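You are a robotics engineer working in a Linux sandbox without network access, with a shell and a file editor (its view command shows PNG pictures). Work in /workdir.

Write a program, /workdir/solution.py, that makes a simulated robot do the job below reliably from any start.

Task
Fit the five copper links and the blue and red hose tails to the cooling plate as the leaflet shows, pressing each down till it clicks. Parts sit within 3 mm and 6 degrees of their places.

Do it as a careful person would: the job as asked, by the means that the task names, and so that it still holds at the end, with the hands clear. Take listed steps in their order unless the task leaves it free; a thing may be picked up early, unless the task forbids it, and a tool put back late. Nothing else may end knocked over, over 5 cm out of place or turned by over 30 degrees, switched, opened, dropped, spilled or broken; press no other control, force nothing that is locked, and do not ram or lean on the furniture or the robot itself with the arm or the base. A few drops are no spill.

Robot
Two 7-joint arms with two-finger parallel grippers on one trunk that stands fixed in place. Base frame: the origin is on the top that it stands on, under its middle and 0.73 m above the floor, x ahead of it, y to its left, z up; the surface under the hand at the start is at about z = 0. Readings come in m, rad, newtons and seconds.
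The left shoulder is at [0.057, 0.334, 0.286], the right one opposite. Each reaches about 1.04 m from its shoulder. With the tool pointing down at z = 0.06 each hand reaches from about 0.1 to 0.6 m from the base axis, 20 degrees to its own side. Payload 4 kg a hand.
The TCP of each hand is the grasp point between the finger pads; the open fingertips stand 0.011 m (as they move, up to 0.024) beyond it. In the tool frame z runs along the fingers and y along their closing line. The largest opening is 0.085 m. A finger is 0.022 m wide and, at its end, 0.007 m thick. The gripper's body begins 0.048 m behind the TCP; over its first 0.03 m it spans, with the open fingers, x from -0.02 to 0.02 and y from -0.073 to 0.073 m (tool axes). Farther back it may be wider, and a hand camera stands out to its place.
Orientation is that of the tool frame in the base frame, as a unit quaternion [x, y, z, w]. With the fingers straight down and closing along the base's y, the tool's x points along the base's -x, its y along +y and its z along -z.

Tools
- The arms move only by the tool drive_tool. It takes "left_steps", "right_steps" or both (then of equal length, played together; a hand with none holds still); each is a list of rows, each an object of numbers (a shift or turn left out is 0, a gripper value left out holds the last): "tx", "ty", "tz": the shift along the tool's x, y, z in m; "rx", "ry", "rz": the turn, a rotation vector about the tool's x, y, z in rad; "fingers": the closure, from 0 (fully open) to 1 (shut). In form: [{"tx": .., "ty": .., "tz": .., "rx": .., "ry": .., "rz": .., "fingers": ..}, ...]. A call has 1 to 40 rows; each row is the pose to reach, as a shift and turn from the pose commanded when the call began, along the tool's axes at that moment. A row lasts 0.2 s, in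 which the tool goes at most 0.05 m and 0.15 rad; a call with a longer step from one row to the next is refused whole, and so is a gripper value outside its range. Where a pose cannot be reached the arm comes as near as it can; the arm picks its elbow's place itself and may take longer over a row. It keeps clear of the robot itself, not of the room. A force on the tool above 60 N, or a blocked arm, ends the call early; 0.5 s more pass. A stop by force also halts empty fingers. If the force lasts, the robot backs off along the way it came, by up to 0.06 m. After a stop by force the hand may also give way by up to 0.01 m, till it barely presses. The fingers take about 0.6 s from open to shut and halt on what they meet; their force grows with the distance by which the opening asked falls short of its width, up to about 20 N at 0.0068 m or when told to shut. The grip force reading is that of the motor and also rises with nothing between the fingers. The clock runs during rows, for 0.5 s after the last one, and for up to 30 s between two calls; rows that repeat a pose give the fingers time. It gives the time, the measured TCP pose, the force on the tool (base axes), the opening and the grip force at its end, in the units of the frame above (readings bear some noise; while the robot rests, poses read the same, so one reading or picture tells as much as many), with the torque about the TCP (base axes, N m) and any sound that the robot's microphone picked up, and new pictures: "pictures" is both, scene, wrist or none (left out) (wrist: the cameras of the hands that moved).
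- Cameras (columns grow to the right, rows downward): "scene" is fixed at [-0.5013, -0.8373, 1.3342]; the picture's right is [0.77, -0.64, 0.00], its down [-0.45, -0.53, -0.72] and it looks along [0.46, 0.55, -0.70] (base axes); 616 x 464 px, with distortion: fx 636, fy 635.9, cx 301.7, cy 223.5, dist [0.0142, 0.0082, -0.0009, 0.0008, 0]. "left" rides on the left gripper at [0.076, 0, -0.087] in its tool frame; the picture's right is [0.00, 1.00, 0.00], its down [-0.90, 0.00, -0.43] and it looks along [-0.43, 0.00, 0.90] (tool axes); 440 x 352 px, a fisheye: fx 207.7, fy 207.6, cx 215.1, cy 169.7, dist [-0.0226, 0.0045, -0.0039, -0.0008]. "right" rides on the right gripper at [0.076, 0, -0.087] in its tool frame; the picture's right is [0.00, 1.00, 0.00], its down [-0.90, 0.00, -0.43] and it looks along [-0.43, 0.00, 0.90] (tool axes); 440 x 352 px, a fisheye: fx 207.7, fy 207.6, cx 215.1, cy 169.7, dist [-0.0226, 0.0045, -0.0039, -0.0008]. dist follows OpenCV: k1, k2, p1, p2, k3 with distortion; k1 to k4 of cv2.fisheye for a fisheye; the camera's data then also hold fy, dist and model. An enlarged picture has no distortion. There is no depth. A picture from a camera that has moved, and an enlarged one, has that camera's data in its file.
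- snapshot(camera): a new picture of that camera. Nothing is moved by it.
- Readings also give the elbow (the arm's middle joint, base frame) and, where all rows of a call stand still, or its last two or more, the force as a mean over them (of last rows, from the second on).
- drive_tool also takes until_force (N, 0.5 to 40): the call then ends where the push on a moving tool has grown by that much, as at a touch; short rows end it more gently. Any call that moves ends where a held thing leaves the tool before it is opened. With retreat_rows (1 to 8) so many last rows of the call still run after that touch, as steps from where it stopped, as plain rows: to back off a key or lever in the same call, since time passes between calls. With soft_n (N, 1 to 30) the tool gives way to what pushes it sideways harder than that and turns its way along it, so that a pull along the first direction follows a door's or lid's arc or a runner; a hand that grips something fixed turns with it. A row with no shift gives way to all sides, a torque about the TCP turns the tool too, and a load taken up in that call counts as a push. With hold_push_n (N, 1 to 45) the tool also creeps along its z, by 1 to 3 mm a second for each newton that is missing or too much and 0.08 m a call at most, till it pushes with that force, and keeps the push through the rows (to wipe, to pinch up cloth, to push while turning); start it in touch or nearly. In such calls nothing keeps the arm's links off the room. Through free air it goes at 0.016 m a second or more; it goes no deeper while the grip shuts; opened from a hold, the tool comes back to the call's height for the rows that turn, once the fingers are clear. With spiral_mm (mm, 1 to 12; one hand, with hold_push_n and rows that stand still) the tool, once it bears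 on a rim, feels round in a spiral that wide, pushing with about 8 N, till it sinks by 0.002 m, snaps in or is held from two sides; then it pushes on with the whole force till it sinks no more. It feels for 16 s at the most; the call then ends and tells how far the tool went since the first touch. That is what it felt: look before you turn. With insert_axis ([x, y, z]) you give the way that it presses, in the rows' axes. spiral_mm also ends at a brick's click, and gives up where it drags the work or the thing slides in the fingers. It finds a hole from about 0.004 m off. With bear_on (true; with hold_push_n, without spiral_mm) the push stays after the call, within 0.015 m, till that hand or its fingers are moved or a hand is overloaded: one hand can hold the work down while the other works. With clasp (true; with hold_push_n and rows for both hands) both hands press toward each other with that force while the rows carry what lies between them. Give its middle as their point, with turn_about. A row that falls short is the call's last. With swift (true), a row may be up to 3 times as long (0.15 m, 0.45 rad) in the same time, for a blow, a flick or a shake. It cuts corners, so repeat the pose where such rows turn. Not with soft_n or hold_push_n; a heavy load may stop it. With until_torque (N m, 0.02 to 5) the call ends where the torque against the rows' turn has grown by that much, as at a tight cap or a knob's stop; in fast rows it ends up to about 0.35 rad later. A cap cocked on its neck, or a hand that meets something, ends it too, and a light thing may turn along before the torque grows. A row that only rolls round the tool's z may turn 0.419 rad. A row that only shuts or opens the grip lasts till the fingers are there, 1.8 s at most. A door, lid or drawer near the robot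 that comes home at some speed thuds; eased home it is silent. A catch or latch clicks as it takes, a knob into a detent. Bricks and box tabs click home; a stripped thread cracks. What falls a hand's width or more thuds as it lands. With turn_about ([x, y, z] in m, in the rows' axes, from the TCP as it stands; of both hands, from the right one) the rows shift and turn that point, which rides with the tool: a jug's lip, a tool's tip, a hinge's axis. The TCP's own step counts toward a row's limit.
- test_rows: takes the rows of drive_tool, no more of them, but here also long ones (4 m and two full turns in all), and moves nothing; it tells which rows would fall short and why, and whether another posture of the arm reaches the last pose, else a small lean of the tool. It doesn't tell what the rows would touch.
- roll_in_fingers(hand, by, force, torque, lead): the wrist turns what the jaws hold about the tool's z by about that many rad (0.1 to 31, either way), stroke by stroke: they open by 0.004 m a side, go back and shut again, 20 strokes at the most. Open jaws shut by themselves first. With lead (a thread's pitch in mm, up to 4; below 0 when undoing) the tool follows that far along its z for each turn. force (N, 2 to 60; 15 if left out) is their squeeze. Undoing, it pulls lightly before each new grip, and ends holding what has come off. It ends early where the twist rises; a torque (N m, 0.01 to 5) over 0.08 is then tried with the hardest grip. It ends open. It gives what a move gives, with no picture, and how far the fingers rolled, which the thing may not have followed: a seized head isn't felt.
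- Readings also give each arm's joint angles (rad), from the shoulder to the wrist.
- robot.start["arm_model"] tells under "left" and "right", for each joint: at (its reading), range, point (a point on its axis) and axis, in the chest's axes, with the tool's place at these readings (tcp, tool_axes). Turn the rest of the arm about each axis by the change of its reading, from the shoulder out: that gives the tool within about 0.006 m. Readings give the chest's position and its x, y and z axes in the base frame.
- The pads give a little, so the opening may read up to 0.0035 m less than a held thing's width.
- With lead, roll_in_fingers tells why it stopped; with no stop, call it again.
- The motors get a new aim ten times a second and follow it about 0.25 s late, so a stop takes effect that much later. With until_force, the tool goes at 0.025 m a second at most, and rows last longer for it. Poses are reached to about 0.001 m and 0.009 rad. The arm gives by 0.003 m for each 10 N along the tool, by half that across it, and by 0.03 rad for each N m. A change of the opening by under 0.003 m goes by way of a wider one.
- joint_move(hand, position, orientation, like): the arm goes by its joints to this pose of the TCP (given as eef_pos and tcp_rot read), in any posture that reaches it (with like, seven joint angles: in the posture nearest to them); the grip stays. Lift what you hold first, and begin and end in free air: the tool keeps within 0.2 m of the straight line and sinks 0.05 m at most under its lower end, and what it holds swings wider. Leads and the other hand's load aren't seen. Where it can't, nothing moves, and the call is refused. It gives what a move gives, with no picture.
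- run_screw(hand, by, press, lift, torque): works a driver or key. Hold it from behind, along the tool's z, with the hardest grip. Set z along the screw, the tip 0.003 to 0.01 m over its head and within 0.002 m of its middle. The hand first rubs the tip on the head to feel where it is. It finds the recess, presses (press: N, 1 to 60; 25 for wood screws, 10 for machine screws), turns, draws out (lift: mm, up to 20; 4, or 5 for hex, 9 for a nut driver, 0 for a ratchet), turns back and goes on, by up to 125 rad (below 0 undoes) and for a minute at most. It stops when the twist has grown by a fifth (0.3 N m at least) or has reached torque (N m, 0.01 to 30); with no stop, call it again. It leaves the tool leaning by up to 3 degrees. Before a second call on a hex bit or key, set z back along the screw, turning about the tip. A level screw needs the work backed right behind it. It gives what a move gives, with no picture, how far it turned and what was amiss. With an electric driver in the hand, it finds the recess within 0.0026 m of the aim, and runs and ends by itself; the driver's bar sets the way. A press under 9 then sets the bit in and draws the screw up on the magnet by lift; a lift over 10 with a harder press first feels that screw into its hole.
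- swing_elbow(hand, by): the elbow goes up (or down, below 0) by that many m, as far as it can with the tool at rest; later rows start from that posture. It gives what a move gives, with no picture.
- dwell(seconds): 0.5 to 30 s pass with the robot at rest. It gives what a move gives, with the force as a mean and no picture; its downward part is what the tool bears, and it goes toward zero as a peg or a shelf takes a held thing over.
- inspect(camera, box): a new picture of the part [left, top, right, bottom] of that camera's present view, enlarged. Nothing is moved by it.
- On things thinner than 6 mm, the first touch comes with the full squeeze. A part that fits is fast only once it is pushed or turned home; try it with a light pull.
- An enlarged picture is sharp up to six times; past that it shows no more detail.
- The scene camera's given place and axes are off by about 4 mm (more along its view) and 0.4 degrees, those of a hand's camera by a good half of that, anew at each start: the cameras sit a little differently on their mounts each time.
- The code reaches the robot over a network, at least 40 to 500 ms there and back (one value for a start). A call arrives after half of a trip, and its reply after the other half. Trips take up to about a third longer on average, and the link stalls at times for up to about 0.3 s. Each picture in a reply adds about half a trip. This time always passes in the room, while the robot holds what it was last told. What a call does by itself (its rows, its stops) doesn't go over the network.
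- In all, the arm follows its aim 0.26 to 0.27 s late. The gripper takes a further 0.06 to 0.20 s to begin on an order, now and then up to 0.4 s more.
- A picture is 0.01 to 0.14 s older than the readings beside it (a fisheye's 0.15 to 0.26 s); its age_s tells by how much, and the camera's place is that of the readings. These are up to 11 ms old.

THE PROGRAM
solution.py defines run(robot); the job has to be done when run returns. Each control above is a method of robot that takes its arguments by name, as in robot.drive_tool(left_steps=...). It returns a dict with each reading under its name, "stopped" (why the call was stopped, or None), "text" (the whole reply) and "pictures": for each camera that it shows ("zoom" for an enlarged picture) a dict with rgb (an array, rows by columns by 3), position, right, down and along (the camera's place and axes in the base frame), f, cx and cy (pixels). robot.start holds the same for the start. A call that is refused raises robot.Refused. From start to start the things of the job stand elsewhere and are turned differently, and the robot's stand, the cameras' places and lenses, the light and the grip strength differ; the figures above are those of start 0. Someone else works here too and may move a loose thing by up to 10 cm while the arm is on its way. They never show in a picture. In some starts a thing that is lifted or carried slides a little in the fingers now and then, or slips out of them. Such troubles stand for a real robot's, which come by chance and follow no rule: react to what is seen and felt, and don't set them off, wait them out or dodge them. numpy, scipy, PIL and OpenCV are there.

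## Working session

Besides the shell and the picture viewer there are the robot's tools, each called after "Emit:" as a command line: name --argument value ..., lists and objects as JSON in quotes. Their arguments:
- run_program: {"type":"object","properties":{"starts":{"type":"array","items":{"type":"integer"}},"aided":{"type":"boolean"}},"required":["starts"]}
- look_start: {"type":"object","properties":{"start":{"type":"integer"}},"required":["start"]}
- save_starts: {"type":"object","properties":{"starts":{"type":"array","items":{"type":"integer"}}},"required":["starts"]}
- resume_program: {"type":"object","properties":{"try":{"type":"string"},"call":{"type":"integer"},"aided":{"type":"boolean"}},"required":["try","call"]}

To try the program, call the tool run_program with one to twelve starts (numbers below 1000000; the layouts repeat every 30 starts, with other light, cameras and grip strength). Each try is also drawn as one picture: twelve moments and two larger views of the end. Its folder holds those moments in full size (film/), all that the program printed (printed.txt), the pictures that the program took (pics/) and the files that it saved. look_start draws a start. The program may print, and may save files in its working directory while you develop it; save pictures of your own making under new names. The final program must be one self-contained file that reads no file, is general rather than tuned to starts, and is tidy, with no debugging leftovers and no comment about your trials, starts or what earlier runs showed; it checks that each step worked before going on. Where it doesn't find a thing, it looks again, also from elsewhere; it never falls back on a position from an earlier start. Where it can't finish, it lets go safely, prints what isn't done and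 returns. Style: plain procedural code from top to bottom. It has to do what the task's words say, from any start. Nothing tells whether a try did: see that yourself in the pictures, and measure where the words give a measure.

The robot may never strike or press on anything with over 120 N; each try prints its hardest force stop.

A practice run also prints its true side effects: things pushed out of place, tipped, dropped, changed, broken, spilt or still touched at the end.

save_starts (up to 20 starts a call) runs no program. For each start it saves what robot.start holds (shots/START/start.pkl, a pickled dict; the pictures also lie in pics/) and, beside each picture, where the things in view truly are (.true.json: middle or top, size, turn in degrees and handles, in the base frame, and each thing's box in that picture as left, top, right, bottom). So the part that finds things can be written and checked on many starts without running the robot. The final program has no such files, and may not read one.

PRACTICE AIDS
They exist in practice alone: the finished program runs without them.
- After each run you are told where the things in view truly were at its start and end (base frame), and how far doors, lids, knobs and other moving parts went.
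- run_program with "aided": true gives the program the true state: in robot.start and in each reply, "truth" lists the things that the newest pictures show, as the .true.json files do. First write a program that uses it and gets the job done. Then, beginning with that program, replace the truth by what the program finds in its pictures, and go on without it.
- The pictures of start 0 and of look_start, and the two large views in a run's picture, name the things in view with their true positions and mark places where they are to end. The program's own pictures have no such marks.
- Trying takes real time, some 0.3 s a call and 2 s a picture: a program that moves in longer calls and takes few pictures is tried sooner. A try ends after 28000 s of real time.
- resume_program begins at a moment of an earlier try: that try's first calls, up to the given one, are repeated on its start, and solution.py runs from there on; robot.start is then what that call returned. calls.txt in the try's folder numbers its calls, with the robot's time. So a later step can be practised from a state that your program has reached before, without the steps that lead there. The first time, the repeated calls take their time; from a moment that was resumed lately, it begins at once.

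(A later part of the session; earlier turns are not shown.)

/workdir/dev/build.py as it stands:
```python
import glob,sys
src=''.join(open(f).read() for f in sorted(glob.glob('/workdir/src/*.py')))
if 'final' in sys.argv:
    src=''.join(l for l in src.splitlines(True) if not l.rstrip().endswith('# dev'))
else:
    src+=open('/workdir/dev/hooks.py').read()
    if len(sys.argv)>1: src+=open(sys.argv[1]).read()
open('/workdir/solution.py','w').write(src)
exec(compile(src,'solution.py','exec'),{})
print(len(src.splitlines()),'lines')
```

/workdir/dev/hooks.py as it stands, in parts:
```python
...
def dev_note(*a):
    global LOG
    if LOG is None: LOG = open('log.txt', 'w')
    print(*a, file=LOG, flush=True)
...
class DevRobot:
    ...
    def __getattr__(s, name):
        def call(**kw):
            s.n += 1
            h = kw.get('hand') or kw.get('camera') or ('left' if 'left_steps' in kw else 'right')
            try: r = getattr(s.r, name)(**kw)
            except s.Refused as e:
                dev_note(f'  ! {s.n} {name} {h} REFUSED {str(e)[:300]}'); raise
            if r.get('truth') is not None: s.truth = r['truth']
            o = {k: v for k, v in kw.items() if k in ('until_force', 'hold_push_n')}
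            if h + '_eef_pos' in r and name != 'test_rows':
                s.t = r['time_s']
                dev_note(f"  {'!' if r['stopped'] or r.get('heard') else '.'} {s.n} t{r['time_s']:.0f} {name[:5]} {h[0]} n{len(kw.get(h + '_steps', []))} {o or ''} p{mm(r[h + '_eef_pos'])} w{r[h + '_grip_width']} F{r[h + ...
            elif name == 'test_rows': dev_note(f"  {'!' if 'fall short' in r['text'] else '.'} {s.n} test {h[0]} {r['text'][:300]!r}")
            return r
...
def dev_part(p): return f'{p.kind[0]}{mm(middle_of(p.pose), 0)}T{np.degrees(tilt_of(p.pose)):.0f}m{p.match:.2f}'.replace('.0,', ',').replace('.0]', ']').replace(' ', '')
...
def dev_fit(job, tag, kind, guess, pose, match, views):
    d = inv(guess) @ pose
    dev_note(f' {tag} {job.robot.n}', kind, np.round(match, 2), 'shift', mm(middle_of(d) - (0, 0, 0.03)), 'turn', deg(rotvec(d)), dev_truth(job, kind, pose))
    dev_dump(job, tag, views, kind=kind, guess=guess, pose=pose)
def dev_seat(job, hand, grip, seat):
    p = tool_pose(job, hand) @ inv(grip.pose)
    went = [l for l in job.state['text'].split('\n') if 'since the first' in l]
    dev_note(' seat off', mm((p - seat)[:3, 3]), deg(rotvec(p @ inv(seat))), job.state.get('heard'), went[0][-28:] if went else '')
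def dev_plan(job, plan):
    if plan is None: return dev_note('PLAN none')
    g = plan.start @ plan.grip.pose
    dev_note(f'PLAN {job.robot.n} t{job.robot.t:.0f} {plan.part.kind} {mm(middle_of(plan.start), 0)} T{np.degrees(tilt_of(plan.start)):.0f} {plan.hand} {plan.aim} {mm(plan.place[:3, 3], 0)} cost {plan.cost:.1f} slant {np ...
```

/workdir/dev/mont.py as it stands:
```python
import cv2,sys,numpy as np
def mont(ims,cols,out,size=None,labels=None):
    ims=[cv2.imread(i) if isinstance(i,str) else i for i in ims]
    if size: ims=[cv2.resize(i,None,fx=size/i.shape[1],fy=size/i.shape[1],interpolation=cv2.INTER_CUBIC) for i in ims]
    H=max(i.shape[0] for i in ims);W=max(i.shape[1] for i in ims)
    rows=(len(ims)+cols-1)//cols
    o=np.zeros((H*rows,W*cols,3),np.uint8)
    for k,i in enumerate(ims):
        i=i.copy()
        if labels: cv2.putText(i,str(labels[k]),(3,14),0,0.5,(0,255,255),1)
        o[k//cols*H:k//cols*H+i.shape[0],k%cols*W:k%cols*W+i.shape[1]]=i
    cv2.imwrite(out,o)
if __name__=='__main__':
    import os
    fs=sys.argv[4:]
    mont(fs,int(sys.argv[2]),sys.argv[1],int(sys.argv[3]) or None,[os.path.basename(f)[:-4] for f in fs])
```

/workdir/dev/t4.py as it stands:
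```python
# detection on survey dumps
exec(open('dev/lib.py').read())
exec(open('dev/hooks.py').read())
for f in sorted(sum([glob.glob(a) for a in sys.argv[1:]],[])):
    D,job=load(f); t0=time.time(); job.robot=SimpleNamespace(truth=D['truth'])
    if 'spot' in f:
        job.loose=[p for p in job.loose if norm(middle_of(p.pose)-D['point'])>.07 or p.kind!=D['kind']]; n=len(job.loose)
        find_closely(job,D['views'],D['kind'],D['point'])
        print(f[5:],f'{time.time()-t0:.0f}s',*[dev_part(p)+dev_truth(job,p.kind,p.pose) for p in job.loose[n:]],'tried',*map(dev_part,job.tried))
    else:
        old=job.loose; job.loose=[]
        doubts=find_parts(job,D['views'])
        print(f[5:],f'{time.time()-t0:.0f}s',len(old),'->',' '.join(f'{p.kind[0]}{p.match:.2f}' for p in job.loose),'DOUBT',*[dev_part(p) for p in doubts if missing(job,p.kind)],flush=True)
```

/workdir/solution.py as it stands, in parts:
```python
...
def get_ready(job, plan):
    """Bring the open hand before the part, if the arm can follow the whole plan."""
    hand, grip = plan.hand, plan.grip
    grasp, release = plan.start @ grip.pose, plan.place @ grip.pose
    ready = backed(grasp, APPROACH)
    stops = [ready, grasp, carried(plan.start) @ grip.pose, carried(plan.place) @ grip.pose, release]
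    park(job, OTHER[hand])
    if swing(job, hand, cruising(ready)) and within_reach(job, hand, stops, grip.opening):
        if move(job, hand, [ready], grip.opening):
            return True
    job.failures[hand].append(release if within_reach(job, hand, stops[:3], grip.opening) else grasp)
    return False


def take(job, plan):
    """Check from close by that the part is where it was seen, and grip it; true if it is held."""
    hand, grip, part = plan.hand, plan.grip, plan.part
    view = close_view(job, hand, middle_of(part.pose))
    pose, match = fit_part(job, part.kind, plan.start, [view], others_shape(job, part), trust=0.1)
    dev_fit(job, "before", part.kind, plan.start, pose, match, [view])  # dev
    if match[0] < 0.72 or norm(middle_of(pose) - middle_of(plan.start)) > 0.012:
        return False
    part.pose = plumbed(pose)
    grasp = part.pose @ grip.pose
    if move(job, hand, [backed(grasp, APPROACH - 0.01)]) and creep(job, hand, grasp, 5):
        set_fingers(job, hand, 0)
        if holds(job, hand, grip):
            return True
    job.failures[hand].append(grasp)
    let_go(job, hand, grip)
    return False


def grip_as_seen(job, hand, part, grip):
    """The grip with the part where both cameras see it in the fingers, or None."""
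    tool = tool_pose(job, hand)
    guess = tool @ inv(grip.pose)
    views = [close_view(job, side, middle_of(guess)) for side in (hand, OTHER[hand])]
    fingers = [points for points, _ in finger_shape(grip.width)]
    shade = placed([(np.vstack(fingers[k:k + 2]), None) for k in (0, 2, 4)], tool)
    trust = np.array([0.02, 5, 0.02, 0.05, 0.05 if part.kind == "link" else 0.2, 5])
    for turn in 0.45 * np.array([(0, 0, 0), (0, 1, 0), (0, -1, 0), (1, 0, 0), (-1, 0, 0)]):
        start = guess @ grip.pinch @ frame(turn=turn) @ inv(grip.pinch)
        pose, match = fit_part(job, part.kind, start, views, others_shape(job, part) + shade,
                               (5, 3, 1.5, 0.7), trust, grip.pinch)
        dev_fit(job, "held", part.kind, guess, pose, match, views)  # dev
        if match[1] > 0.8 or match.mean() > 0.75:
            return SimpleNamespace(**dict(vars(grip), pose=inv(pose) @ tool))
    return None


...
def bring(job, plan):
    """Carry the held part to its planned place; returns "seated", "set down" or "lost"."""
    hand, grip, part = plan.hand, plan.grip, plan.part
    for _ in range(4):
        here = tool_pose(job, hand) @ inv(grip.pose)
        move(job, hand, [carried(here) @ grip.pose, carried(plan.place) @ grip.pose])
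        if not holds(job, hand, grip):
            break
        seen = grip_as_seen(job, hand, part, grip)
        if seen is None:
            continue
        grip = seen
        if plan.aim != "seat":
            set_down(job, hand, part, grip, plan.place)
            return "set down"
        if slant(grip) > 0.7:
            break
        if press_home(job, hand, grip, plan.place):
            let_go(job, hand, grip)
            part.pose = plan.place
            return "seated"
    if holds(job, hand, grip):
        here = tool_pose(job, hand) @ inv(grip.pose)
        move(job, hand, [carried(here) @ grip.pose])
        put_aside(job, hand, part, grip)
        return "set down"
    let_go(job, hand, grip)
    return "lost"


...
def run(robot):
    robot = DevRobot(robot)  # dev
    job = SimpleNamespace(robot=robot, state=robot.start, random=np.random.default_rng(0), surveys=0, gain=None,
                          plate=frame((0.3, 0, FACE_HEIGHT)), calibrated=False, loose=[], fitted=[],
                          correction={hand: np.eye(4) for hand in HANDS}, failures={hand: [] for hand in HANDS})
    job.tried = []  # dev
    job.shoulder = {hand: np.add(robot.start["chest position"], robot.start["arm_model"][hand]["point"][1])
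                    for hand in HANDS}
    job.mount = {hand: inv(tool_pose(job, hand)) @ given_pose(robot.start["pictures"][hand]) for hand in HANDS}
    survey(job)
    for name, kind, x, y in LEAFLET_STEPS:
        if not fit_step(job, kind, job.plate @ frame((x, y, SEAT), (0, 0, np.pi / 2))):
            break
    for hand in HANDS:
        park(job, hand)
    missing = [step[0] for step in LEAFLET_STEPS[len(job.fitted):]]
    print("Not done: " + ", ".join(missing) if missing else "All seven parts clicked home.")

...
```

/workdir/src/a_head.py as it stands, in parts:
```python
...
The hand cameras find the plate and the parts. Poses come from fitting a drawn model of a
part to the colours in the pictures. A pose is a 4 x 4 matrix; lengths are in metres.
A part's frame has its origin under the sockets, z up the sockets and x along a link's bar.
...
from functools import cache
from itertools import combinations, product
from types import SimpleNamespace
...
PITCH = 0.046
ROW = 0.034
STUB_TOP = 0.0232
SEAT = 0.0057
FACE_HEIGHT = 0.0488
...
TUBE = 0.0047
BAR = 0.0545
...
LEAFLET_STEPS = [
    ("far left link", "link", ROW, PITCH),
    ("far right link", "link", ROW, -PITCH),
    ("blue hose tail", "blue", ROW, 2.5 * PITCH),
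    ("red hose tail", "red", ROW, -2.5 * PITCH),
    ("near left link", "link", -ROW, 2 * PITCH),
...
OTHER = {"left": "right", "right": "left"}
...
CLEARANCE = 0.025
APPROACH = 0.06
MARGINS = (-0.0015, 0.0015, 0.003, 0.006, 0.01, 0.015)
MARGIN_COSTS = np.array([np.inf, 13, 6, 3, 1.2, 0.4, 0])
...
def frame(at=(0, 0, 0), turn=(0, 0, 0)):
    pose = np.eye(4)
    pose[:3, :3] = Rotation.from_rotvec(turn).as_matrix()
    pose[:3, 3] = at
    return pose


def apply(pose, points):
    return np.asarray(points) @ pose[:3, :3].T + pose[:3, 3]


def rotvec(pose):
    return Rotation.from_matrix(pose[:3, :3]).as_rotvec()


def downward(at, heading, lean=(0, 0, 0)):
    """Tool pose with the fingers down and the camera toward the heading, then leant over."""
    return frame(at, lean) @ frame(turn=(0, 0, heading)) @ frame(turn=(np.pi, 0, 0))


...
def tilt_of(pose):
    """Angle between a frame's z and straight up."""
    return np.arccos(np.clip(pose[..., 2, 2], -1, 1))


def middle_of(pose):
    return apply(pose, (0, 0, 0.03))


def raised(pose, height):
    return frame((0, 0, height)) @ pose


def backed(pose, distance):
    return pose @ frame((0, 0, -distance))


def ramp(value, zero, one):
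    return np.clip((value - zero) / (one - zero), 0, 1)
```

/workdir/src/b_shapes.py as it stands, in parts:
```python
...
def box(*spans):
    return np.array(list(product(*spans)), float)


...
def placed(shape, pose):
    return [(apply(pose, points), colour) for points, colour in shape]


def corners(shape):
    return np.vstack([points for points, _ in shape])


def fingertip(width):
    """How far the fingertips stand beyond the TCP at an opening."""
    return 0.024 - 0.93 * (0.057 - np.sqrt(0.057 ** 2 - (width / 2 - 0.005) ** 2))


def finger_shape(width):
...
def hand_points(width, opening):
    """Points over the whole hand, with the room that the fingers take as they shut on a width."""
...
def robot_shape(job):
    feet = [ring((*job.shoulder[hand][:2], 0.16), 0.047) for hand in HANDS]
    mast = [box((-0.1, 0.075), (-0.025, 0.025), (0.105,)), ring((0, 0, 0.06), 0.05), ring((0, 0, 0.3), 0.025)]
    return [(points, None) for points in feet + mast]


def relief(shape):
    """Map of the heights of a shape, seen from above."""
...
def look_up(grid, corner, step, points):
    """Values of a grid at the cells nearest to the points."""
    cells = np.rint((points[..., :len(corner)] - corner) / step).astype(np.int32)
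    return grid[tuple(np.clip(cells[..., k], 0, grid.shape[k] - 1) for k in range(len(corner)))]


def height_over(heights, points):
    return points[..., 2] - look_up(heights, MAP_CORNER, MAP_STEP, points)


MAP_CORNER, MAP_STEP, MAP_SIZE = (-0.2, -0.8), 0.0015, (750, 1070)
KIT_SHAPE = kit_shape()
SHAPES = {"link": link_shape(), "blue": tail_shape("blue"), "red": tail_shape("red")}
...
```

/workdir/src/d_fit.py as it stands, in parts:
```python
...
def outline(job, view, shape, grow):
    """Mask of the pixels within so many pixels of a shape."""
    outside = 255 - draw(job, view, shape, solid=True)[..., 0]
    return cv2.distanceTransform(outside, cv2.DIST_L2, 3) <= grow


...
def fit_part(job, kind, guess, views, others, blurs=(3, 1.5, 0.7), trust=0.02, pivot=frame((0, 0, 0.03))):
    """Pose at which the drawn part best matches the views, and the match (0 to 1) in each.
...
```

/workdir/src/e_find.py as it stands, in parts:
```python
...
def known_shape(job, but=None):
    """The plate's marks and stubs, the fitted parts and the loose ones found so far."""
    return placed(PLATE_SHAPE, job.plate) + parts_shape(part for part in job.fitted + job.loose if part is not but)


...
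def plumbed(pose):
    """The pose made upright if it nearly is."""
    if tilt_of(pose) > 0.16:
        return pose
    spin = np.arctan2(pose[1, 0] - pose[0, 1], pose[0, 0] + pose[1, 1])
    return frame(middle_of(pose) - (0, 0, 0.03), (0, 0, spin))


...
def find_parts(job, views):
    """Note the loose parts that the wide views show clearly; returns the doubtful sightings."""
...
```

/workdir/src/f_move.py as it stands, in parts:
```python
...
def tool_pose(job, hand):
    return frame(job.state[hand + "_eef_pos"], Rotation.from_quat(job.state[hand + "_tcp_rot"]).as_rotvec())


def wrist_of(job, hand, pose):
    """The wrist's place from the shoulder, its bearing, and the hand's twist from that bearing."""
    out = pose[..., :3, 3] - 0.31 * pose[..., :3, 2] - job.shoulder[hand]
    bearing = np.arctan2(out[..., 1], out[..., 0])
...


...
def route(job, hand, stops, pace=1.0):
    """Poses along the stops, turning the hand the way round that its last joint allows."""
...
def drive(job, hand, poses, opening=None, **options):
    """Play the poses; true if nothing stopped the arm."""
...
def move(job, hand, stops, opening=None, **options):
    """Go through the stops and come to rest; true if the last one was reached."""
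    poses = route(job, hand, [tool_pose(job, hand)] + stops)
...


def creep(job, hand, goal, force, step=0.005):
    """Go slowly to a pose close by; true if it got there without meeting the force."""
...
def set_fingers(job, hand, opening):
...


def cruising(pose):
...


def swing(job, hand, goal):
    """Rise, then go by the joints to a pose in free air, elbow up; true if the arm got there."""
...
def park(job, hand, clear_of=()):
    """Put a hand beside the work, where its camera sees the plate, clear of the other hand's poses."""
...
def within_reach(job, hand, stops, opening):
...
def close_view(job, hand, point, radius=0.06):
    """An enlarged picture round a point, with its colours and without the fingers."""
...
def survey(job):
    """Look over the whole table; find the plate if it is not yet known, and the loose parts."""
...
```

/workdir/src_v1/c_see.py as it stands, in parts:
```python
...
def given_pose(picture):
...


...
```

```bash
cd /workdir && cat > src/g_plan.py <<'E'


# ---------------------------------------------------------------- choosing a grip and a place

def both_ways(*degrees):
    return np.radians(sorted({side * angle for angle in degrees for side in (-1, 1)}))


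def pinches(kind):
    """Ways to close the pads on a bar, a barb or a socket: point, turns, depth, width and cost."""
    pitches = both_ways(0, 15, 28, 42)
    if kind == "link":
        for roll, pitch, (depth, cost) in product(both_ways(0, 15, 28, 42, 57, 65, 80, 98, 115, 135), pitches,
                                                  ((0.02, 0), (0.009, 1.5), (0.004, 3))):
            yield (0, 0, BAR), (roll, 0, pitch), depth, 2 * TUBE, cost + 2 * abs(pitch) + 3 * min(abs(roll), 0.8)
    else:
        for pitch in pitches:
            for tips, cost in ((0.032, 0), (0.04 - 0.005 * abs(pitch), 2)):
                yield (0, 0, tips + 0.008 * np.tan(abs(pitch))), (0, np.pi / 2, pitch), 0, 0.01, cost + 2 * abs(pitch)
        for pitch in both_ways(65, 80, 98, 115):
            yield (0, 0, 0.044), (0, np.pi / 2, pitch), (0.006 - 0.011 * abs(np.cos(pitch))) / abs(np.sin(pitch)), 0.01, 3
    x, spins = (PITCH / 2, np.radians(np.arange(0, 360, 30))) if kind == "link" else (0, [np.pi / 2])
    for spin, pitch in product(spins, both_ways(0, 20, 40, 57, 65, 80, 98, 115, 135, 158, 179)):
        depths = [(0.01, 0.8)]
        if abs(np.sin(pitch)) > 0.8:
            depths += [((past - 0.011 * abs(np.cos(pitch))) / abs(np.sin(pitch)), 4 - 400 * past)
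                       for past in (0.0075, 0.0055)]
        for depth, cost in depths:
            yield (x, 0, 0.0145), (0, spin, pitch), depth, 0.0196, cost + abs(np.cos(spin))


def make_grips(kind):
    """The grips in which the fingers touch nothing else of the part, grouped by their opening."""
    groups, points = {}, corners(SHAPES[kind])
    for point, (roll, spin, pitch), depth, width, cost in pinches(kind):
        pose = frame(point, (roll, 0, 0)) @ downward((0, 0, 0), spin) @ frame(turn=(0, pitch, 0))
        axis = (1, 0, 0) if point[2] == BAR else (0, 0, 1)
        pinch = np.eye(4)
        pinch[:3] = np.c_[axis, pose[:3, 1], np.cross(axis, pose[:3, 1]), point]
        x, y, z = apply(inv(pose), points).T
        swept = (abs(x) < 0.013) & (z < depth + 0.002) & (abs(y) > width / 2 + 0.0005)
        beside = np.min(abs(y[swept]) - np.interp(depth - z[swept], (0, 0.015, 0.04), (0.008, 0.014, 0.021)), initial=1)
        slant = np.pi - tilt_of(pose)
        aims = ["lie"] + ["stand"] * int(slant < 1.2) + ["seat"] * int(slant < 0.55 and point[2] > 0.03)
        for room, extra in ((0.02, 0), (0.009, 1.5)):
            if beside > (width + room) / 2:
                groups.setdefault(width + room, []).append(SimpleNamespace(
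                    pose=backed(pose, fingertip(width) - depth), pinch=pinch, width=width,
                    opening=width + room, cost=cost + extra, aims=aims))
    return list(groups.values())


def slant_of(grip):
    """Angle between the fingers and the part's sockets."""
    return np.pi - tilt_of(grip.pose)


def spun(kind, pose):
    """The poses in which a part looks the same as in this one."""
    up = pose[2, :3] + 0.01 * pose[0, :3]
    angles = (0, np.pi) if kind == "link" else np.arctan2(-up[0], up[1]) + np.arange(24) * np.pi / 12
    return np.array([pose @ frame(turn=(0, 0, angle)) for angle in angles])


def surroundings(job, part):
    """Height maps of everything but this part, spread sideways by each of the margins."""
    heights = relief(placed(KIT_SHAPE, job.plate) + robot_shape(job) + known_shape(job, part))
    maps = []
    for margin in MARGINS:
        disc = cv2.getStructuringElement(cv2.MORPH_ELLIPSE, (2 * round(abs(margin) / MAP_STEP) + 1,) * 2)
        maps.append(cv2.dilate(heights, disc) if margin > 0 else cv2.erode(heights, disc))
    return np.dstack(maps)


def pose_costs(job, hand, tools, grip, heights):
    """How awkward each tool pose is for the arm and how tight for the hand; infinite if impossible."""
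    out, _, twist = wrist_of(job, hand, tools)
    reach, lean = norm(out, axis=1), np.pi - tilt_of(tools)
    inward = -np.sum(tools[:, :2, 2] * out[:, :2], axis=1) / norm(out[:, :2], axis=1)
    bend = np.arcsin(np.clip(inward, -1, 1)) + np.interp(reach, (0.25, 0.5, 0.72), (0.3, 1, 1.5)) + out[:, 2] / reach
    costs = (2 * ramp(reach, 0.55, 0.72) + 2 * ramp(reach, 0.3, 0.25) + 0.1 * abs(twist)
             + 3 * ramp(abs(twist), 1.9, 2.8) + 0.5 * lean + 3 * ramp(bend, 1.7, 2.2))
    costs[(abs(reach - 0.487) > 0.233) | (abs(twist) > 2.8) | (lean > 1.2) | (bend > 2.2) | (out[:, 0] < -0.05)] = np.inf
    for failed in job.failures[hand]:
        costs += 4 * ramp(norm((tools - failed) * (1, 1, 1, 10), axis=(1, 2)), 1.2, 0.2)
    usable = np.isfinite(costs)
    points = hand_points(grip.width, grip.opening)
    points = np.vstack([points, points[::3] - (0, 0, APPROACH / 2), points[::3] - (0, 0, APPROACH)])
    points = points @ tools[usable, :3, :3].transpose(0, 2, 1) + tools[usable, None, :3, 3]
    free = (points[..., 2:] - 0.001 > look_up(heights, MAP_CORNER, MAP_STEP, points)).all(1)
    costs[usable] += MARGIN_COSTS[free.sum(1)]
    return costs


def free_spots(heights, near):
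    """Open, level places to set a part down, with a cost each."""
    level = cv2.morphologyEx(heights, cv2.MORPH_GRADIENT, np.ones((3, 3), np.uint8)) < 0.001
    room = cv2.distanceTransform(level.astype(np.uint8), cv2.DIST_L2, 3) * MAP_STEP
    spots = box(np.arange(0.22, 0.43, 0.02), np.arange(-0.45, 0.46, 0.02), (0,))
    spots[:, 2] = look_up(heights, MAP_CORNER, MAP_STEP, spots)
    room = look_up(room, MAP_CORNER, MAP_STEP, spots)
    costs = 6 * ramp(room, 0.08, 0.04) + 4 * norm(spots - near, axis=1) + 2 * (spots[:, 2] < 0.006)
    costs[(room < 0.042) | (spots[:, 2] > 0.02)] = np.inf
    chosen = []
    while np.isfinite(costs.min()) and len(chosen) < 8:
        best = np.argmin(costs)
        chosen.append((spots[best], costs[best]))
        costs[norm(spots - spots[best], axis=1) < 0.07] = np.inf
    return chosen


def resting(job, part, turns, heights):
    """Poses in which the part, turned in these ways, touches down at a free spot, and their costs."""
    poses, costs = [], []
    for turn, (spot, cost) in product(turns, free_spots(heights[..., 1], part.pose[:3, 3])):
        rest = frame(turn=turn) @ frame((0, 0, -0.03))
        rest = raised(rest, -apply(rest, corners(SHAPES[part.kind]))[:, 2].min())
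        poses += [frame(spot, (0, 0, heading)) @ rest for heading in np.arange(12) * np.pi / 6]
        costs += [cost] * 12
    return np.reshape(poses, (-1, 4, 4)), np.array(costs)


def places_for(job, part, aim, seat, heights):
    """Poses that a part may be brought to, and their costs: on its seat, standing or lying.

    To lie, it is laid flat where it can be stood up afterwards, or else left to topple.
    """
    if aim == "seat":
        poses = spun(part.kind, seat)
        return poses, np.zeros(len(poses))
    if aim == "stand":
        return resting(job, part, [(0, 0, 0)], heights)
    tilt = 1.71 if part.kind == "link" else 1.6
    flat, costs = resting(job, part, [(tilt, 0, 0), (-tilt, 0, 0)], heights)
    raisers = [grip for group in GRIPS[part.kind] for grip in group
               if 1.1 < slant_of(grip) < 1.2 and 0.9 < grip.cost < 1.1]
    costs += np.min([pose_costs(job, hand, flat @ frame(turn=(0, 0, spin)) @ grip.pose, grip, heights)
                     for hand in HANDS for spin in (0, np.pi) for grip in raisers], axis=0)
    propped, more = resting(job, part, [rotvec(part.pose)], heights)
    return np.vstack([flat, raised(propped, 0.006)]), np.r_[costs, more + 5]


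def plan_for(job, part, aim, seat):
    """The cheapest way to take a part and bring it to the aim."""
    heights = surroundings(job, part)
    starts, plans = spun(part.kind, part.pose), []
    for hand, group in product(HANDS, GRIPS[part.kind]):
        grips = [grip for grip in group if aim in grip.aims]
        if grips:
            tools = starts[:, None] @ np.array([grip.pose for grip in grips])
            costs = pose_costs(job, hand, tools.reshape(-1, 4, 4), grips[0], heights).reshape(len(starts), -1)
            plans += [SimpleNamespace(part=part, aim=aim, hand=hand, grip=grip, start=starts[np.argmin(column)],
                                      cost=grip.cost + column.min()) for grip, column in zip(grips, costs.T)]
    best = SimpleNamespace(cost=np.inf)
    places, costs = places_for(job, part, aim, seat, heights)
    for plan in sorted(plans, key=by_cost)[:200]:
        if plan.cost + costs.min(initial=np.inf) >= best.cost:
            break
        leave = costs + pose_costs(job, plan.hand, places @ plan.grip.pose, plan.grip, heights)
        plan.place, plan.cost = places[np.argmin(leave)], plan.cost + leave.min()
        best = min(best, plan, key=by_cost)
    return best


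def best_plan(job, kind, seat):
    """The next move toward seating a part of this kind, or None.

    Loose parts on the plate go first. A part that cannot go straight to its seat is stood up in
    the open; one that cannot be stood up is laid in the open; failing that, a neighbour makes way.
    """
    own = [part for part in job.loose if part.kind == kind]
    on_plate = [part for part in job.loose
                if np.all(abs(apply(inv(job.plate), middle_of(part.pose))[:2]) < (0.07, 0.155))]
    near = [part for part in job.loose if any(0 < norm((part.pose - other.pose)[:3, 3]) < 0.1 for other in own)]
    plans = [SimpleNamespace(cost=np.inf)]
    for parts, limit in ((on_plate, 25), (own, 12), (near, 12)):
        for aim, most in (("seat", 11), ("stand", 11), ("lie", limit)):
            plans += [plan_for(job, part, aim, seat) for part in parts if aim != "seat" or part.kind == kind]
            best = min(plans, key=by_cost)
            if best.cost < most:
                return best
    return best if best.cost < 30 else None


by_cost = attrgetter("cost")
GRIPS = {kind: make_grips(kind) for kind in SHAPES}
E
cat > src/h_job.py <<'E'


# ---------------------------------------------------------------- the job

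def holds(job, hand):
    return job.state[hand + "_grip_width"] > 0.005


def let_go(job, hand, grip):
    set_fingers(job, hand, max(grip.opening, job.state[hand + "_grip_width"] + 0.008))
    move(job, hand, [backed(tool_pose(job, hand), APPROACH)])


def get_ready(job, plan):
    """Bring the open hand before the part, if the arm can follow the whole plan."""
    hand, grip = plan.hand, plan.grip
    grasp, release = plan.start @ grip.pose, plan.place @ grip.pose
    ready = backed(grasp, APPROACH)
    stops = [ready, grasp, raised(grasp, 0.06), raised(release, 0.06), release]
    care = {"until_force": 6} if plan.cost > 6 else {}
    park(job, OTHER[hand], [grasp, release])
    if swing(job, hand, cruising(ready)) and within_reach(job, hand, stops, grip.opening):
        if move(job, hand, [ready], grip.opening, **care):
            return True
    elif within_reach(job, hand, stops[:3], grip.opening):
        grasp = release
    job.failures[hand].append(grasp)
    return False


def take(job, plan):
    """Check from close by that the part is where it was seen, and grip it; true if it is held."""
    hand, grip, part = plan.hand, plan.grip, plan.part
    view = close_view(job, hand, middle_of(part.pose))
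    pose, match = fit_part(job, part.kind, plan.start, [view], known_shape(job, part), trust=0.1)
    dev_fit(job, "before", part.kind, plan.start, pose, match, [view])  # dev
    shift = norm(middle_of(pose) - middle_of(plan.start))
    if shift < np.interp(match[0], (0.5, 0.8, 0.9), (0, 0.003, 0.012)):
        part.pose = plumbed(pose)
        grasp = part.pose @ grip.pose
        if move(job, hand, [backed(grasp, APPROACH - 0.01)]) and creep(job, hand, grasp, 5):
            set_fingers(job, hand, 0)
            if abs(job.state[hand + "_grip_width"] - grip.width) < 0.005:
                return True
        let_go(job, hand, grip)
    job.failures[hand].append(plan.start @ grip.pose)
    return False


def carry(job, hand, part, grip, place):
    """Take the held part to above a place, no higher than it must go to clear what lies between."""
    here, heights = tool_pose(job, hand), surroundings(job, part)
    way = [here] + route(job, hand, [here, place @ grip.pose], pace=0.6)
    load, fingers = apply(inv(grip.pose), corners(SHAPES[part.kind])), hand_points(grip.width, grip.opening)
    room = np.array([min(height_over(heights[..., -1], apply(pose, load)).min(),
                         height_over(heights[..., 2], apply(pose, fingers)).min()) for pose in way])
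    apart = abs(np.arange(len(way)) - np.arange(len(way))[:, None])
    lifts = np.max(CLEARANCE - room - 0.015 * np.maximum(apart - 2, 0), axis=1, initial=0)
    way = [raised(pose, lift) for pose, lift in zip(way, lifts)]
    drive(job, hand, route(job, hand, [here, way[0]], pace=0.6) + way[1:] + way[-1:] * 3)


def grip_as_seen(job, hand, part, grip):
    """The grip with the part where both cameras see it in the fingers, or None."""
    tool = tool_pose(job, hand)
    guess = tool @ inv(grip.pose)
    fingers = [points for points, _ in finger_shape(grip.width)]
    shade = placed([(np.vstack(fingers[k:k + 2]), None) for k in (0, 2, 4)], tool)
    views = [close_view(job, side, middle_of(guess)) for side in (hand, OTHER[hand])]
    views = [dict(view, clear=view["clear"] * ~outline(job, view, shade, 0)) for view in views]
    trust = np.array([0.02, 5, 0.02, 0.05, 0.05 if part.kind == "link" else 0.2, 5])
    best, best_match = None, 0.9
    for turn in 0.45 * np.array([(0, 0, 0), (0, 1, 0), (0, -1, 0), (1, 0, 0), (-1, 0, 0)]):
        start = guess @ grip.pinch @ frame(turn=turn) @ inv(grip.pinch)
        pose, match = fit_part(job, part.kind, start, views, known_shape(job, part), (5, 3, 1.5, 0.7), trust, grip.pinch)
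        if match.sum() > best_match:
            best, best_match = SimpleNamespace(**dict(vars(grip), pose=inv(pose) @ tool)), match.sum() + 0.1
            dev_fit(job, "held", part.kind, guess, pose, match, views)  # dev
        if best_match > 1.65:
            break
    if best is None: dev_fit(job, "heldbad", part.kind, guess, guess, match, views)  # dev
    return best


def press(job, hand, grip, seat):
    """Press the held part down its stubs; true if it went home and withstands a light pull."""
    drive(job, hand, [tool_pose(job, hand)] * 5, hold_push_n=10, spiral_mm=4, insert_axis=(-grip.pose[2, :3]).tolist())
    clicked = "snap" in str(job.state.get("heard"))
    dev_seat(job, hand, grip, seat)  # dev
    if not clicked and holds(job, hand):
        creep(job, hand, raised(tool_pose(job, hand), -0.006), 10, step=0.001)
        clicked = "snap" in str(job.state.get("heard"))
    down = clicked or (tool_pose(job, hand) @ inv(grip.pose) - seat)[2, 3] < 0.002
    free = creep(job, hand, raised(tool_pose(job, hand), 0.006), 4 if clicked else 9, step=0.001)
    return down and not free and holds(job, hand)


def insert(job, hand, grip, seat):
    """Lower the held part onto its stubs and press it home; true if it sits fast."""
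    above = raised(seat @ grip.pose, STUB_TOP - SEAT + 0.002)
    if not (move(job, hand, [raised(above, 0.012)]) and holds(job, hand)):
        return False
    creep(job, hand, above, 4, step=0.003)
    return holds(job, hand) and press(job, hand, grip, seat)


def set_down(job, hand, part, grip, place):
    """Bring the part to a place and lower it till it rests."""
    carry(job, hand, part, grip, place)
    if holds(job, hand):
        creep(job, hand, raised(place, 0.008) @ grip.pose, 2.5, step=0.004)
        if not job.state["stopped"]:
            creep(job, hand, raised(place, -0.004) @ grip.pose, 2.5, step=0.001)
    part.pose = plumbed(tool_pose(job, hand) @ inv(grip.pose))


def put_aside(job, plan, grip):
    """Set the held part down in the open, in whatever way its grip allows, or else where it was."""
    hand, part = plan.hand, plan.part
    part.pose, heights = tool_pose(job, hand) @ inv(grip.pose), surroundings(job, part)
    for aim in ("stand", "lie"):
        places, costs = places_for(job, part, aim, None, heights)
        costs = costs + pose_costs(job, hand, places @ grip.pose, grip, heights)
        if costs.min(initial=np.inf) < 15:
            return set_down(job, hand, part, grip, places[np.argmin(costs)])
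    return set_down(job, hand, part, grip, plan.start)


def bring(job, plan):
    """Bring the held part to its planned place, or else aside; true if it ends seated."""
    hand, grip, part = plan.hand, plan.grip, plan.part
    if plan.aim == "seat" and np.any(norm((spun(part.kind, part.pose) - plan.place) * (1, 1, 1, 100), axis=(1, 2)) < 0.4):
        if press(job, hand, grip, plan.place):
            return True
    for _ in range(4):
        carry(job, hand, part, grip, plan.place)
        if not holds(job, hand):
            return False
        if plan.aim == "seat":
            park(job, OTHER[hand])
        grip = grip_as_seen(job, hand, part, grip) or grip
        cost = pose_costs(job, hand, np.array([plan.place @ grip.pose]), grip, surroundings(job, part))
        if not np.isfinite(cost[0]) or (plan.aim == "seat" and slant_of(grip) > 0.8):
            break
        if plan.aim != "seat":
            set_down(job, hand, part, grip, plan.place)
            return False
        if insert(job, hand, grip, plan.place):
            return True
        if not holds(job, hand):
            return False
    put_aside(job, plan, grip)
    return False


def fit_step(job, kind, seat):
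    """Get a part of this kind onto its seat; true if one went home."""
    vain_surveys = 0
    for _ in range(40):
        plan = best_plan(job, kind, seat)
        dev_plan(job, plan)  # dev
        if plan is None:
            vain_surveys += 1
            if vain_surveys > 3:
                break
            job.failures = {hand: [] for hand in HANDS}
        elif not get_ready(job, plan):
            continue
        elif take(job, plan):
            seated = bring(job, plan)
            kept = holds(job, plan.hand)
            let_go(job, plan.hand, plan.grip)
            dev_note("seated" if seated else "set down" if kept else "lost")  # dev
            if seated:
                plan.part.pose = plan.place
                job.loose = [part for part in job.loose if part is not plan.part]
                job.fitted.append(plan.part)
                return True
            if kept:
                continue
        survey(job)
    return False


def run(robot):
    robot = DevRobot(robot)  # dev
    job = SimpleNamespace(robot=robot, state=robot.start, random=np.random.default_rng(0), gain=None,
                          plate=frame((0.3, 0, FACE_HEIGHT)), calibrated=False, loose=[], fitted=[],
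                          correction={hand: np.eye(4) for hand in HANDS}, failures={hand: [] for hand in HANDS})
    job.tried = []  # dev
    job.shoulder = {hand: np.add(robot.start["chest position"], robot.start["arm_model"][hand]["point"][1])
                    for hand in HANDS}
    job.mount = {hand: inv(tool_pose(job, hand)) @ given_pose(robot.start["pictures"][hand]) for hand in HANDS}
    for _ in range(4):
        if not job.calibrated:
            survey(job)
    for name, kind, x, y in LEAFLET_STEPS:
        if not (job.calibrated and fit_step(job, kind, job.plate @ frame((x, y, SEAT), (0, 0, np.pi / 2)))):
            break
    for hand in HANDS:
        park(job, hand)
    left_out = [step[0] for step in LEAFLET_STEPS[len(job.fitted):]]
    print("Not done: " + ", ".join(left_out) if left_out else "All seven parts are home.")
E
sed -i 's/^from itertools import combinations, product/from itertools import combinations, product\nfrom operator import attrgetter/' src/a_head.py
sed -i 's/slant(plan.grip)/slant_of(plan.grip)/; s/ open {plan.grip.opening:.3f}/ w{plan.grip.width*1000:.0f}\/{plan.grip.opening*1000:.0f}/' dev/hooks.py
cat > dev/t7.py <<'E'
# offline planning on survey dumps: best plan for each loose part that is not plainly upright
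exec(open('dev/lib.py').read())
exec(open('dev/hooks.py').read())
for f in sorted(sum([glob.glob(a) for a in sys.argv[1:]],[])):
    D,job=load(f); job.failures={h:[] for h in HANDS}
    if not job.loose: find_parts(job,D['views'])
    for p in job.loose:
        if tilt_of(p.pose)<.4: continue
        x,y={'link':(-ROW,-.092),'blue':(ROW,.115),'red':(ROW,-.115)}[p.kind]
        o=[]
        for aim in('seat','stand','lie'):
            t0=time.time(); P=plan_for(job,p,aim,job.plate@frame((x,y,SEAT),(0,0,np.pi/2)))
            o.append(f'{aim} {time.time()-t0:.1f}s '+(f"{P.hand[0]} c{P.cost:.1f} sl{np.degrees(slant_of(P.grip)):.0f} w{P.grip.width*1000:.0f}/{P.grip.opening*1000:.0f} T{np.degrees(tilt_of(P.place)):.0f}" if np.isfinite(P.cost) else '-'))
        print(f[5:-11],dev_part(p),' | '.join(o),flush=True)
E
time python3 dev/build.py; python3 - <<'E'
exec(open('dev/lib.py').read())
for k in GRIPS: print(k,[(round(g[0].opening,4),len(g),sum('seat' in x.aims for x in g)) for g in GRIPS[k]], sum(1.1 < slant_of(x) < 1.2 and 0.9 < x.cost < 1.1 for g in GRIPS[k] for x in g))
E
python3 dev/t7.py 'runs/013_start[16]/04*survey.pkl' 'runs/013_start28/04*survey.pkl' 'runs/013_start6/388*survey.pkl' 'runs/013_start3/616*survey.pkl'
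```

```text
1231 lines
link [(0.0294, 159, 59), (0.0184, 183, 59), (0.0396, 334, 0), (0.0286, 334, 0)] 4
blue [(0.03, 20, 10), (0.019, 20, 10), (0.0396, 41, 0), (0.0286, 41, 0)] 2
red [(0.03, 20, 10), (0.019, 20, 10), (0.0396, 41, 0), (0.0286, 41, 0)] 2
013_start1/048 l[174,304,9]T97m0.97 seat 0.5s - | stand 0.2s - | lie 0.8s r c4.4 sl115 w20/40 T98
013_start28/049 l[167,91,8]T98m0.94 seat 0.2s - | stand 0.3s - | lie 0.8s r c2.1 sl98 w20/40 T98
013_start28/049 b[169,-305,9]T90m0.90 seat 0.1s - | stand 0.3s - | lie 0.6s -
013_start3/616 l[473,191,27]T60m0.97 seat 0.2s l c19.3 sl31 w9/29 T0 | stand 0.5s r c11.7 sl57 w20/29 T0 | lie 1.2s l c18.1 sl49 w9/29 T60
013_start6/049 r[174,-139,8]T90m0.85 seat 0.1s - | stand 0.4s l c5.4 sl65 w10/30 T0 | lie 0.9s l c3.6 sl65 w20/40 T92
013_start6/388 l[340,-221,43]T175m0.88 seat 0.2s - | stand 0.1s - | lie 6.0s r c6.3 sl179 w20/40 T175
real	0m4.607s
user	0m1.690s
sys	0m0.786s
```

```bash
cd /workdir && python3 - <<'E'
def sub(f,a,b):
    s=open(f).read(); assert s.count(a)==1,(f,a,s.count(a)); open(f,'w').write(s.replace(a,b))
sub('src/g_plan.py','((0.02, 0), (0.009, 1.5), (0.004, 3))','((0.02, 0), (0.009, 1.5), (0.0045, 3), (0.0025, 4))')
sub('src/g_plan.py','else cv2.erode(heights, disc))','else cv2.erode(heights, disc) + margin)')
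sub('src/h_job.py','''        if move(job, hand, [backed(grasp, APPROACH - 0.01)]) and creep(job, hand, grasp, 5):
            set_fingers(job, hand, 0)
''','''        if move(job, hand, [backed(grasp, APPROACH - 0.01)]):
            creep(job, hand, grasp, 5)
        if norm((tool_pose(job, hand) - grasp)[:3, 3]) < 0.004:
            set_fingers(job, hand, 0)
''')
E
python3 dev/build.py; python3 dev/t7.py 'runs/013_start3/616*survey.pkl'
cat > dev/sum.py <<'E'
# one-line-per-run digest of logs: sum.py 'runs/014*'
import glob,re,sys
for d in sorted(sum([glob.glob(a) for a in sys.argv[1:]],[])):
    o=[]
    for l in open(d+'/log.txt'):
        m=re.match(r'PLAN (\d+) t\d+ (\w+) \[.*?\] T(\d+) (\w+) (\w+) .* cost ([\d.]+)',l)
        if m: o.append(f" {m[1]}:{m[2][0]}"+(f"T{m[3]}" if int(m[3])>25 else '')+('' if m[5]=='seat' else '-'+m[5])+(f"c{float(m[6]):.0f}" if float(m[6])>6 else ''))
        elif l.startswith('PLAN none'): o.append(' NONE')
        elif l.startswith('seated'): o.append('+')
        elif l.startswith('set down'): o.append('_')
        elif l.startswith('lost'): o.append('!lost')
        elif l.startswith('SURVEY'): o.append(' S')
        elif l.startswith('SPOT'): o.append('o' if re.match(r'SPOT \d+ t\d+ NOT',l) else 'O')
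        elif l.startswith(' heldbad'): o.append('?')
        elif l.startswith(' seat off') and 'snap' not in l: o.append('x')
        elif 'REFUSED' in l: o.append('R')
        elif 'fall short' in l: o.append('F')
        elif l.startswith('CHAOS'): o.append('#')
    print(d[5:],''.join(o))
E
```

```text
1233 lines
013_start3/616 l[473,191,27]T60m0.97 seat 0.6s l c19.3 sl31 w9/29 T0 | stand 1.1s r c11.7 sl57 w20/29 T0 | lie 2.0s l c18.1 sl49 w9/29 T60
```

Emit:
run_program --starts '[0,3,4,6,8,9]' --aided true

```text
start 0: the program ran to its end; ended at 490 s after 218 calls; force stops 0; side effects: none; picture: runs/014_start0/film.png
truly, at the start (base frame, m): copper link middle [0.437, 0.36, 0.042], turned -131.0 degrees; copper link middle [0.18, 0.03, 0.03], turned -49.0 degrees; copper link middle [0.238, 0.372, 0.042], turned -124.0 degrees; copper link middle [0.469, -0.183, 0.037], turned 1.0 degrees; copper link middle [0.16, -0.137, 0.009], turned 101.0 degrees; blue hose tail middle [0.441, -0.086, 0.038], turned -20.0 degrees; red hose tail middle [0.421, -0.291, 0.038], turned 38.0 degrees; leaflet middle [0.597, 0.131, 0.133], turned -91.0 degrees; orange polishing cloth middle [0.566, 0.501, 0.021]; cooling plate middle [0.313, 0.055, 0.042], turned -90.0 degrees; cooling kit board middle [0.343, 0.055, 0.018], turned -90.0 degrees; blue t-shirt middle [0.605, -0.342, 0.044]
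truly, at the end (base frame, m): copper link middle [0.347, 0.009, 0.084], turned 90.0 degrees; copper link middle [0.347, 0.101, 0.084], turned -90.0 degrees; copper link middle [0.279, 0.055, 0.084], turned 90.0 degrees; copper link middle [0.279, 0.147, 0.084], turned 90.0 degrees; copper link middle [0.279, -0.037, 0.084], turned 90.0 degrees; blue hose tail middle [0.347, 0.17, 0.081], turned -13.0 degrees; red hose tail middle [0.347, -0.06, 0.081], turned 97.0 degrees; orange polishing cloth middle [0.566, 0.501, 0.021]; blue t-shirt middle [0.605, -0.342, 0.044]; leaflet middle [0.597, 0.131, 0.133], turned -91.0 degrees; cooling plate middle [0.313, 0.055, 0.042], turned -90.0 degrees; cooling kit board middle [0.343, 0.055, 0.018], turned -90.0 degrees
All seven parts are home.

start 3: the program ran to its end; ended at 1265 s after 604 calls; force stops 0; side effects: none; picture: runs/014_start3/film.png
truly, at the start (base frame, m): copper link middle [0.435, 0.095, 0.042], turned 150.0 degrees; copper link middle [0.477, 0.24, 0.037], turned -10.0 degrees; copper link middle [0.183, 0.218, 0.03], turned 57.0 degrees; copper link middle [0.205, -0.345, 0.037], turned 148.0 degrees; copper link middle [0.421, -0.354, 0.042], turned -164.0 degrees; blue hose tail middle [0.444, -0.237, 0.038], turned -172.0 degrees; red hose tail middle [0.182, -0.221, 0.026], turned 24.0 degrees; cooling plate middle [0.313, -0.045, 0.042], turned -90.0 degrees; cooling kit board middle [0.343, -0.045, 0.018], turned -90.0 degrees; leaflet middle [0.606, -0.077, 0.133], turned -89.0 degrees; blue t-shirt middle [0.605, -0.442, 0.044]
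truly, at the end (base frame, m): copper link middle [0.347, 0.001, 0.084], turned 90.0 degrees; copper link middle [0.279, -0.137, 0.084], turned -90.0 degrees; copper link middle [0.279, 0.047, 0.084], turned 90.0 degrees; copper link middle [0.279, -0.045, 0.084], turned -90.0 degrees; copper link middle [0.347, -0.091, 0.084], turned -90.0 degrees; blue hose tail middle [0.347, 0.07, 0.081], turned -125.0 degrees; red hose tail middle [0.347, -0.16, 0.081], turned 41.0 degrees; orange polishing cloth middle [0.566, 0.401, 0.021]; blue t-shirt middle [0.605, -0.442, 0.044]; cooling plate middle [0.313, -0.045, 0.042], turned -90.0 degrees; leaflet middle [0.606, -0.077, 0.133], turned -89.0 degrees; cooling kit board middle [0.343, -0.045, 0.018], turned -90.0 degrees
All seven parts are home.

start 4: the program ran to its end; ended at 434 s after 181 calls; force stops 0; side effects: none; picture: runs/014_start4/film.png
truly, at the start (base frame, m): copper link middle [0.401, 0.256, 0.042], turned -146.0 degrees; copper link middle [0.42, 0.056, 0.042], turned 111.0 degrees; copper link middle [0.261, 0.315, 0.042], turned 169.0 degrees; copper link middle [0.272, -0.28, 0.042], turned 30.0 degrees; copper link middle [0.201, -0.053, 0.037], turned 42.0 degrees; blue hose tail middle [0.217, -0.194, 0.038], turned -158.0 degrees; red hose tail middle [0.443, -0.266, 0.038], turned 168.0 degrees; leaflet middle [0.623, -0.063, 0.133], turned -88.0 degrees; orange polishing cloth middle [0.566, 0.451, 0.021]; cooling plate middle [0.313, 0.005, 0.042], turned -90.0 degrees; cooling kit board middle [0.343, 0.005, 0.018], turned -90.0 degrees; blue t-shirt middle [0.605, -0.392, 0.044]
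truly, at the end (base frame, m): copper link middle [0.347, -0.041, 0.084], turned 90.0 degrees; copper link middle [0.347, 0.051, 0.084], turned 90.0 degrees; copper link middle [0.279, -0.087, 0.084], turned 90.0 degrees; copper link middle [0.279, 0.005, 0.084], turned 90.0 degrees; copper link middle [0.279, 0.097, 0.084], turned 90.0 degrees; blue hose tail middle [0.347, 0.12, 0.081], turned -139.0 degrees; red hose tail middle [0.347, -0.11, 0.081], turned -150.0 degrees; orange polishing cloth middle [0.566, 0.451, 0.021]; blue t-shirt middle [0.605, -0.392, 0.044]; leaflet middle [0.623, -0.063, 0.133], turned -88.0 degrees; cooling plate middle [0.313, 0.005, 0.042], turned -90.0 degrees; cooling kit board middle [0.343, 0.005, 0.018], turned -90.0 degrees
All seven parts are home.

start 6: the program ran to its end; ended at 485 s after 200 calls; force stops 0; side effects: none; picture: runs/014_start6/film.png
truly, at the start (base frame, m): copper link middle [0.405, 0.277, 0.042], turned -31.0 degrees; copper link middle [0.405, -0.097, 0.042], turned -83.0 degrees; copper link middle [0.184, 0.133, 0.036], turned -19.0 degrees; copper link middle [0.388, -0.418, 0.037], turned -77.0 degrees; copper link middle [0.274, -0.357, 0.042], turned -139.0 degrees; blue hose tail middle [0.192, -0.028, 0.026], turned -74.0 degrees; red hose tail middle [0.177, -0.14, 0.009], turned -88.0 degrees; cooling plate middle [0.313, -0.045, 0.042], turned -90.0 degrees; leaflet middle [0.603, -0.091, 0.133], turned -90.0 degrees; cooling kit board middle [0.343, -0.045, 0.018], turned -90.0 degrees; orange polishing cloth middle [0.566, 0.401, 0.021]; blue t-shirt middle [0.605, -0.442, 0.044]
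truly, at the end (base frame, m): copper link middle [0.347, 0.001, 0.084], turned -90.0 degrees; copper link middle [0.279, -0.137, 0.084], turned -90.0 degrees; copper link middle [0.279, 0.047, 0.084], turned -90.0 degrees; copper link middle [0.347, -0.091, 0.084], turned 90.0 degrees; copper link middle [0.279, -0.045, 0.084], turned -89.0 degrees; blue hose tail middle [0.347, 0.07, 0.081], turned -75.0 degrees; red hose tail middle [0.347, -0.16, 0.081], turned -34.0 degrees; orange polishing cloth middle [0.566, 0.401, 0.021]; blue t-shirt middle [0.605, -0.442, 0.044]; leaflet middle [0.603, -0.091, 0.133], turned -90.0 degrees; cooling plate middle [0.313, -0.045, 0.042], turned -90.0 degrees; cooling kit board middle [0.343, -0.045, 0.018], turned -90.0 degrees
All seven parts are home.

start 8: the program ran to its end; ended at 489 s after 206 calls; force stops 0; side effects: none; picture: runs/014_start8/film.png
truly, at the start (base frame, m): copper link middle [0.356, 0.268, 0.042], turned 149.0 degrees; copper link middle [0.43, -0.021, 0.042], turned -50.0 degrees; copper link middle [0.452, 0.291, 0.042], turned 98.0 degrees; copper link middle [0.151, -0.239, 0.009], turned -129.0 degrees; copper link middle [0.4, -0.221, 0.042], turned 98.0 degrees; blue hose tail middle [0.288, -0.279, 0.038], turned -54.0 degrees; red hose tail middle [0.394, -0.327, 0.038], turned 70.0 degrees; blue t-shirt middle [0.605, -0.392, 0.044]; leaflet middle [0.603, 0.026, 0.133], turned -86.0 degrees; cooling plate middle [0.313, 0.005, 0.042], turned -90.0 degrees; cooling kit board middle [0.343, 0.005, 0.018], turned -90.0 degrees
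truly, at the end (base frame, m): copper link middle [0.347, -0.041, 0.084], turned 90.0 degrees; copper link middle [0.347, 0.051, 0.084], turned -90.0 degrees; copper link middle [0.279, 0.005, 0.084], turned 90.0 degrees; copper link middle [0.279, -0.087, 0.084], turned -90.0 degrees; copper link middle [0.279, 0.097, 0.084], turned 90.0 degrees; blue hose tail middle [0.347, 0.12, 0.081], turned -130.0 degrees; red hose tail middle [0.347, -0.11, 0.081], turned 130.0 degrees; orange polishing cloth middle [0.566, 0.451, 0.021]; blue t-shirt middle [0.605, -0.392, 0.044]; cooling plate middle [0.313, 0.005, 0.042], turned -90.0 degrees; cooling kit board middle [0.343, 0.005, 0.018], turned -90.0 degrees
All seven parts are home.

start 9: the program ran to its end; ended at 810 s after 331 calls; force stops 0; side effects: none; picture: runs/014_start9/film.png
truly, at the start (base frame, m): copper link middle [0.185, -0.016, 0.03], turned 78.0 degrees; copper link middle [0.427, 0.119, 0.042], turned -132.0 degrees; copper link middle [0.423, 0.212, 0.042], turned -50.0 degrees; copper link middle [0.163, -0.244, 0.009], turned -58.0 degrees; copper link middle [0.19, -0.332, 0.036], turned 39.0 degrees; blue hose tail middle [0.453, -0.258, 0.038], turned 33.0 degrees; red hose tail middle [0.377, -0.488, 0.009], turned 19.0 degrees; blue t-shirt middle [0.605, -0.492, 0.044]; leaflet middle [0.616, -0.044, 0.133], turned -89.0 degrees; cooling plate middle [0.313, -0.095, 0.042], turned -90.0 degrees; cooling kit board middle [0.343, -0.095, 0.018], turned -90.0 degrees; display lip middle [0.418, 0.045, 0.781], turned -90.0 degrees; display kit board middle [0.543, -0.23, 0.768], turned -90.0 degrees
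truly, at the end (base frame, m): copper link middle [0.347, -0.049, 0.084], turned 90.0 degrees; copper link middle [0.279, -0.003, 0.084], turned 90.0 degrees; copper link middle [0.347, -0.141, 0.084], turned -90.0 degrees; copper link middle [0.279, -0.187, 0.084], turned -90.0 degrees; copper link middle [0.279, -0.095, 0.084], turned 90.0 degrees; blue hose tail middle [0.347, 0.02, 0.081], turned 79.0 degrees; red hose tail middle [0.347, -0.21, 0.081], turned -154.0 degrees; orange polishing cloth middle [0.566, 0.351, 0.021]; blue t-shirt middle [0.605, -0.492, 0.044]; leaflet middle [0.616, -0.044, 0.133], turned -89.0 degrees; cooling plate middle [0.313, -0.095, 0.042], turned -90.0 degrees; cooling kit board middle [0.343, -0.095, 0.018], turned -90.0 degrees
All seven parts are home.
```

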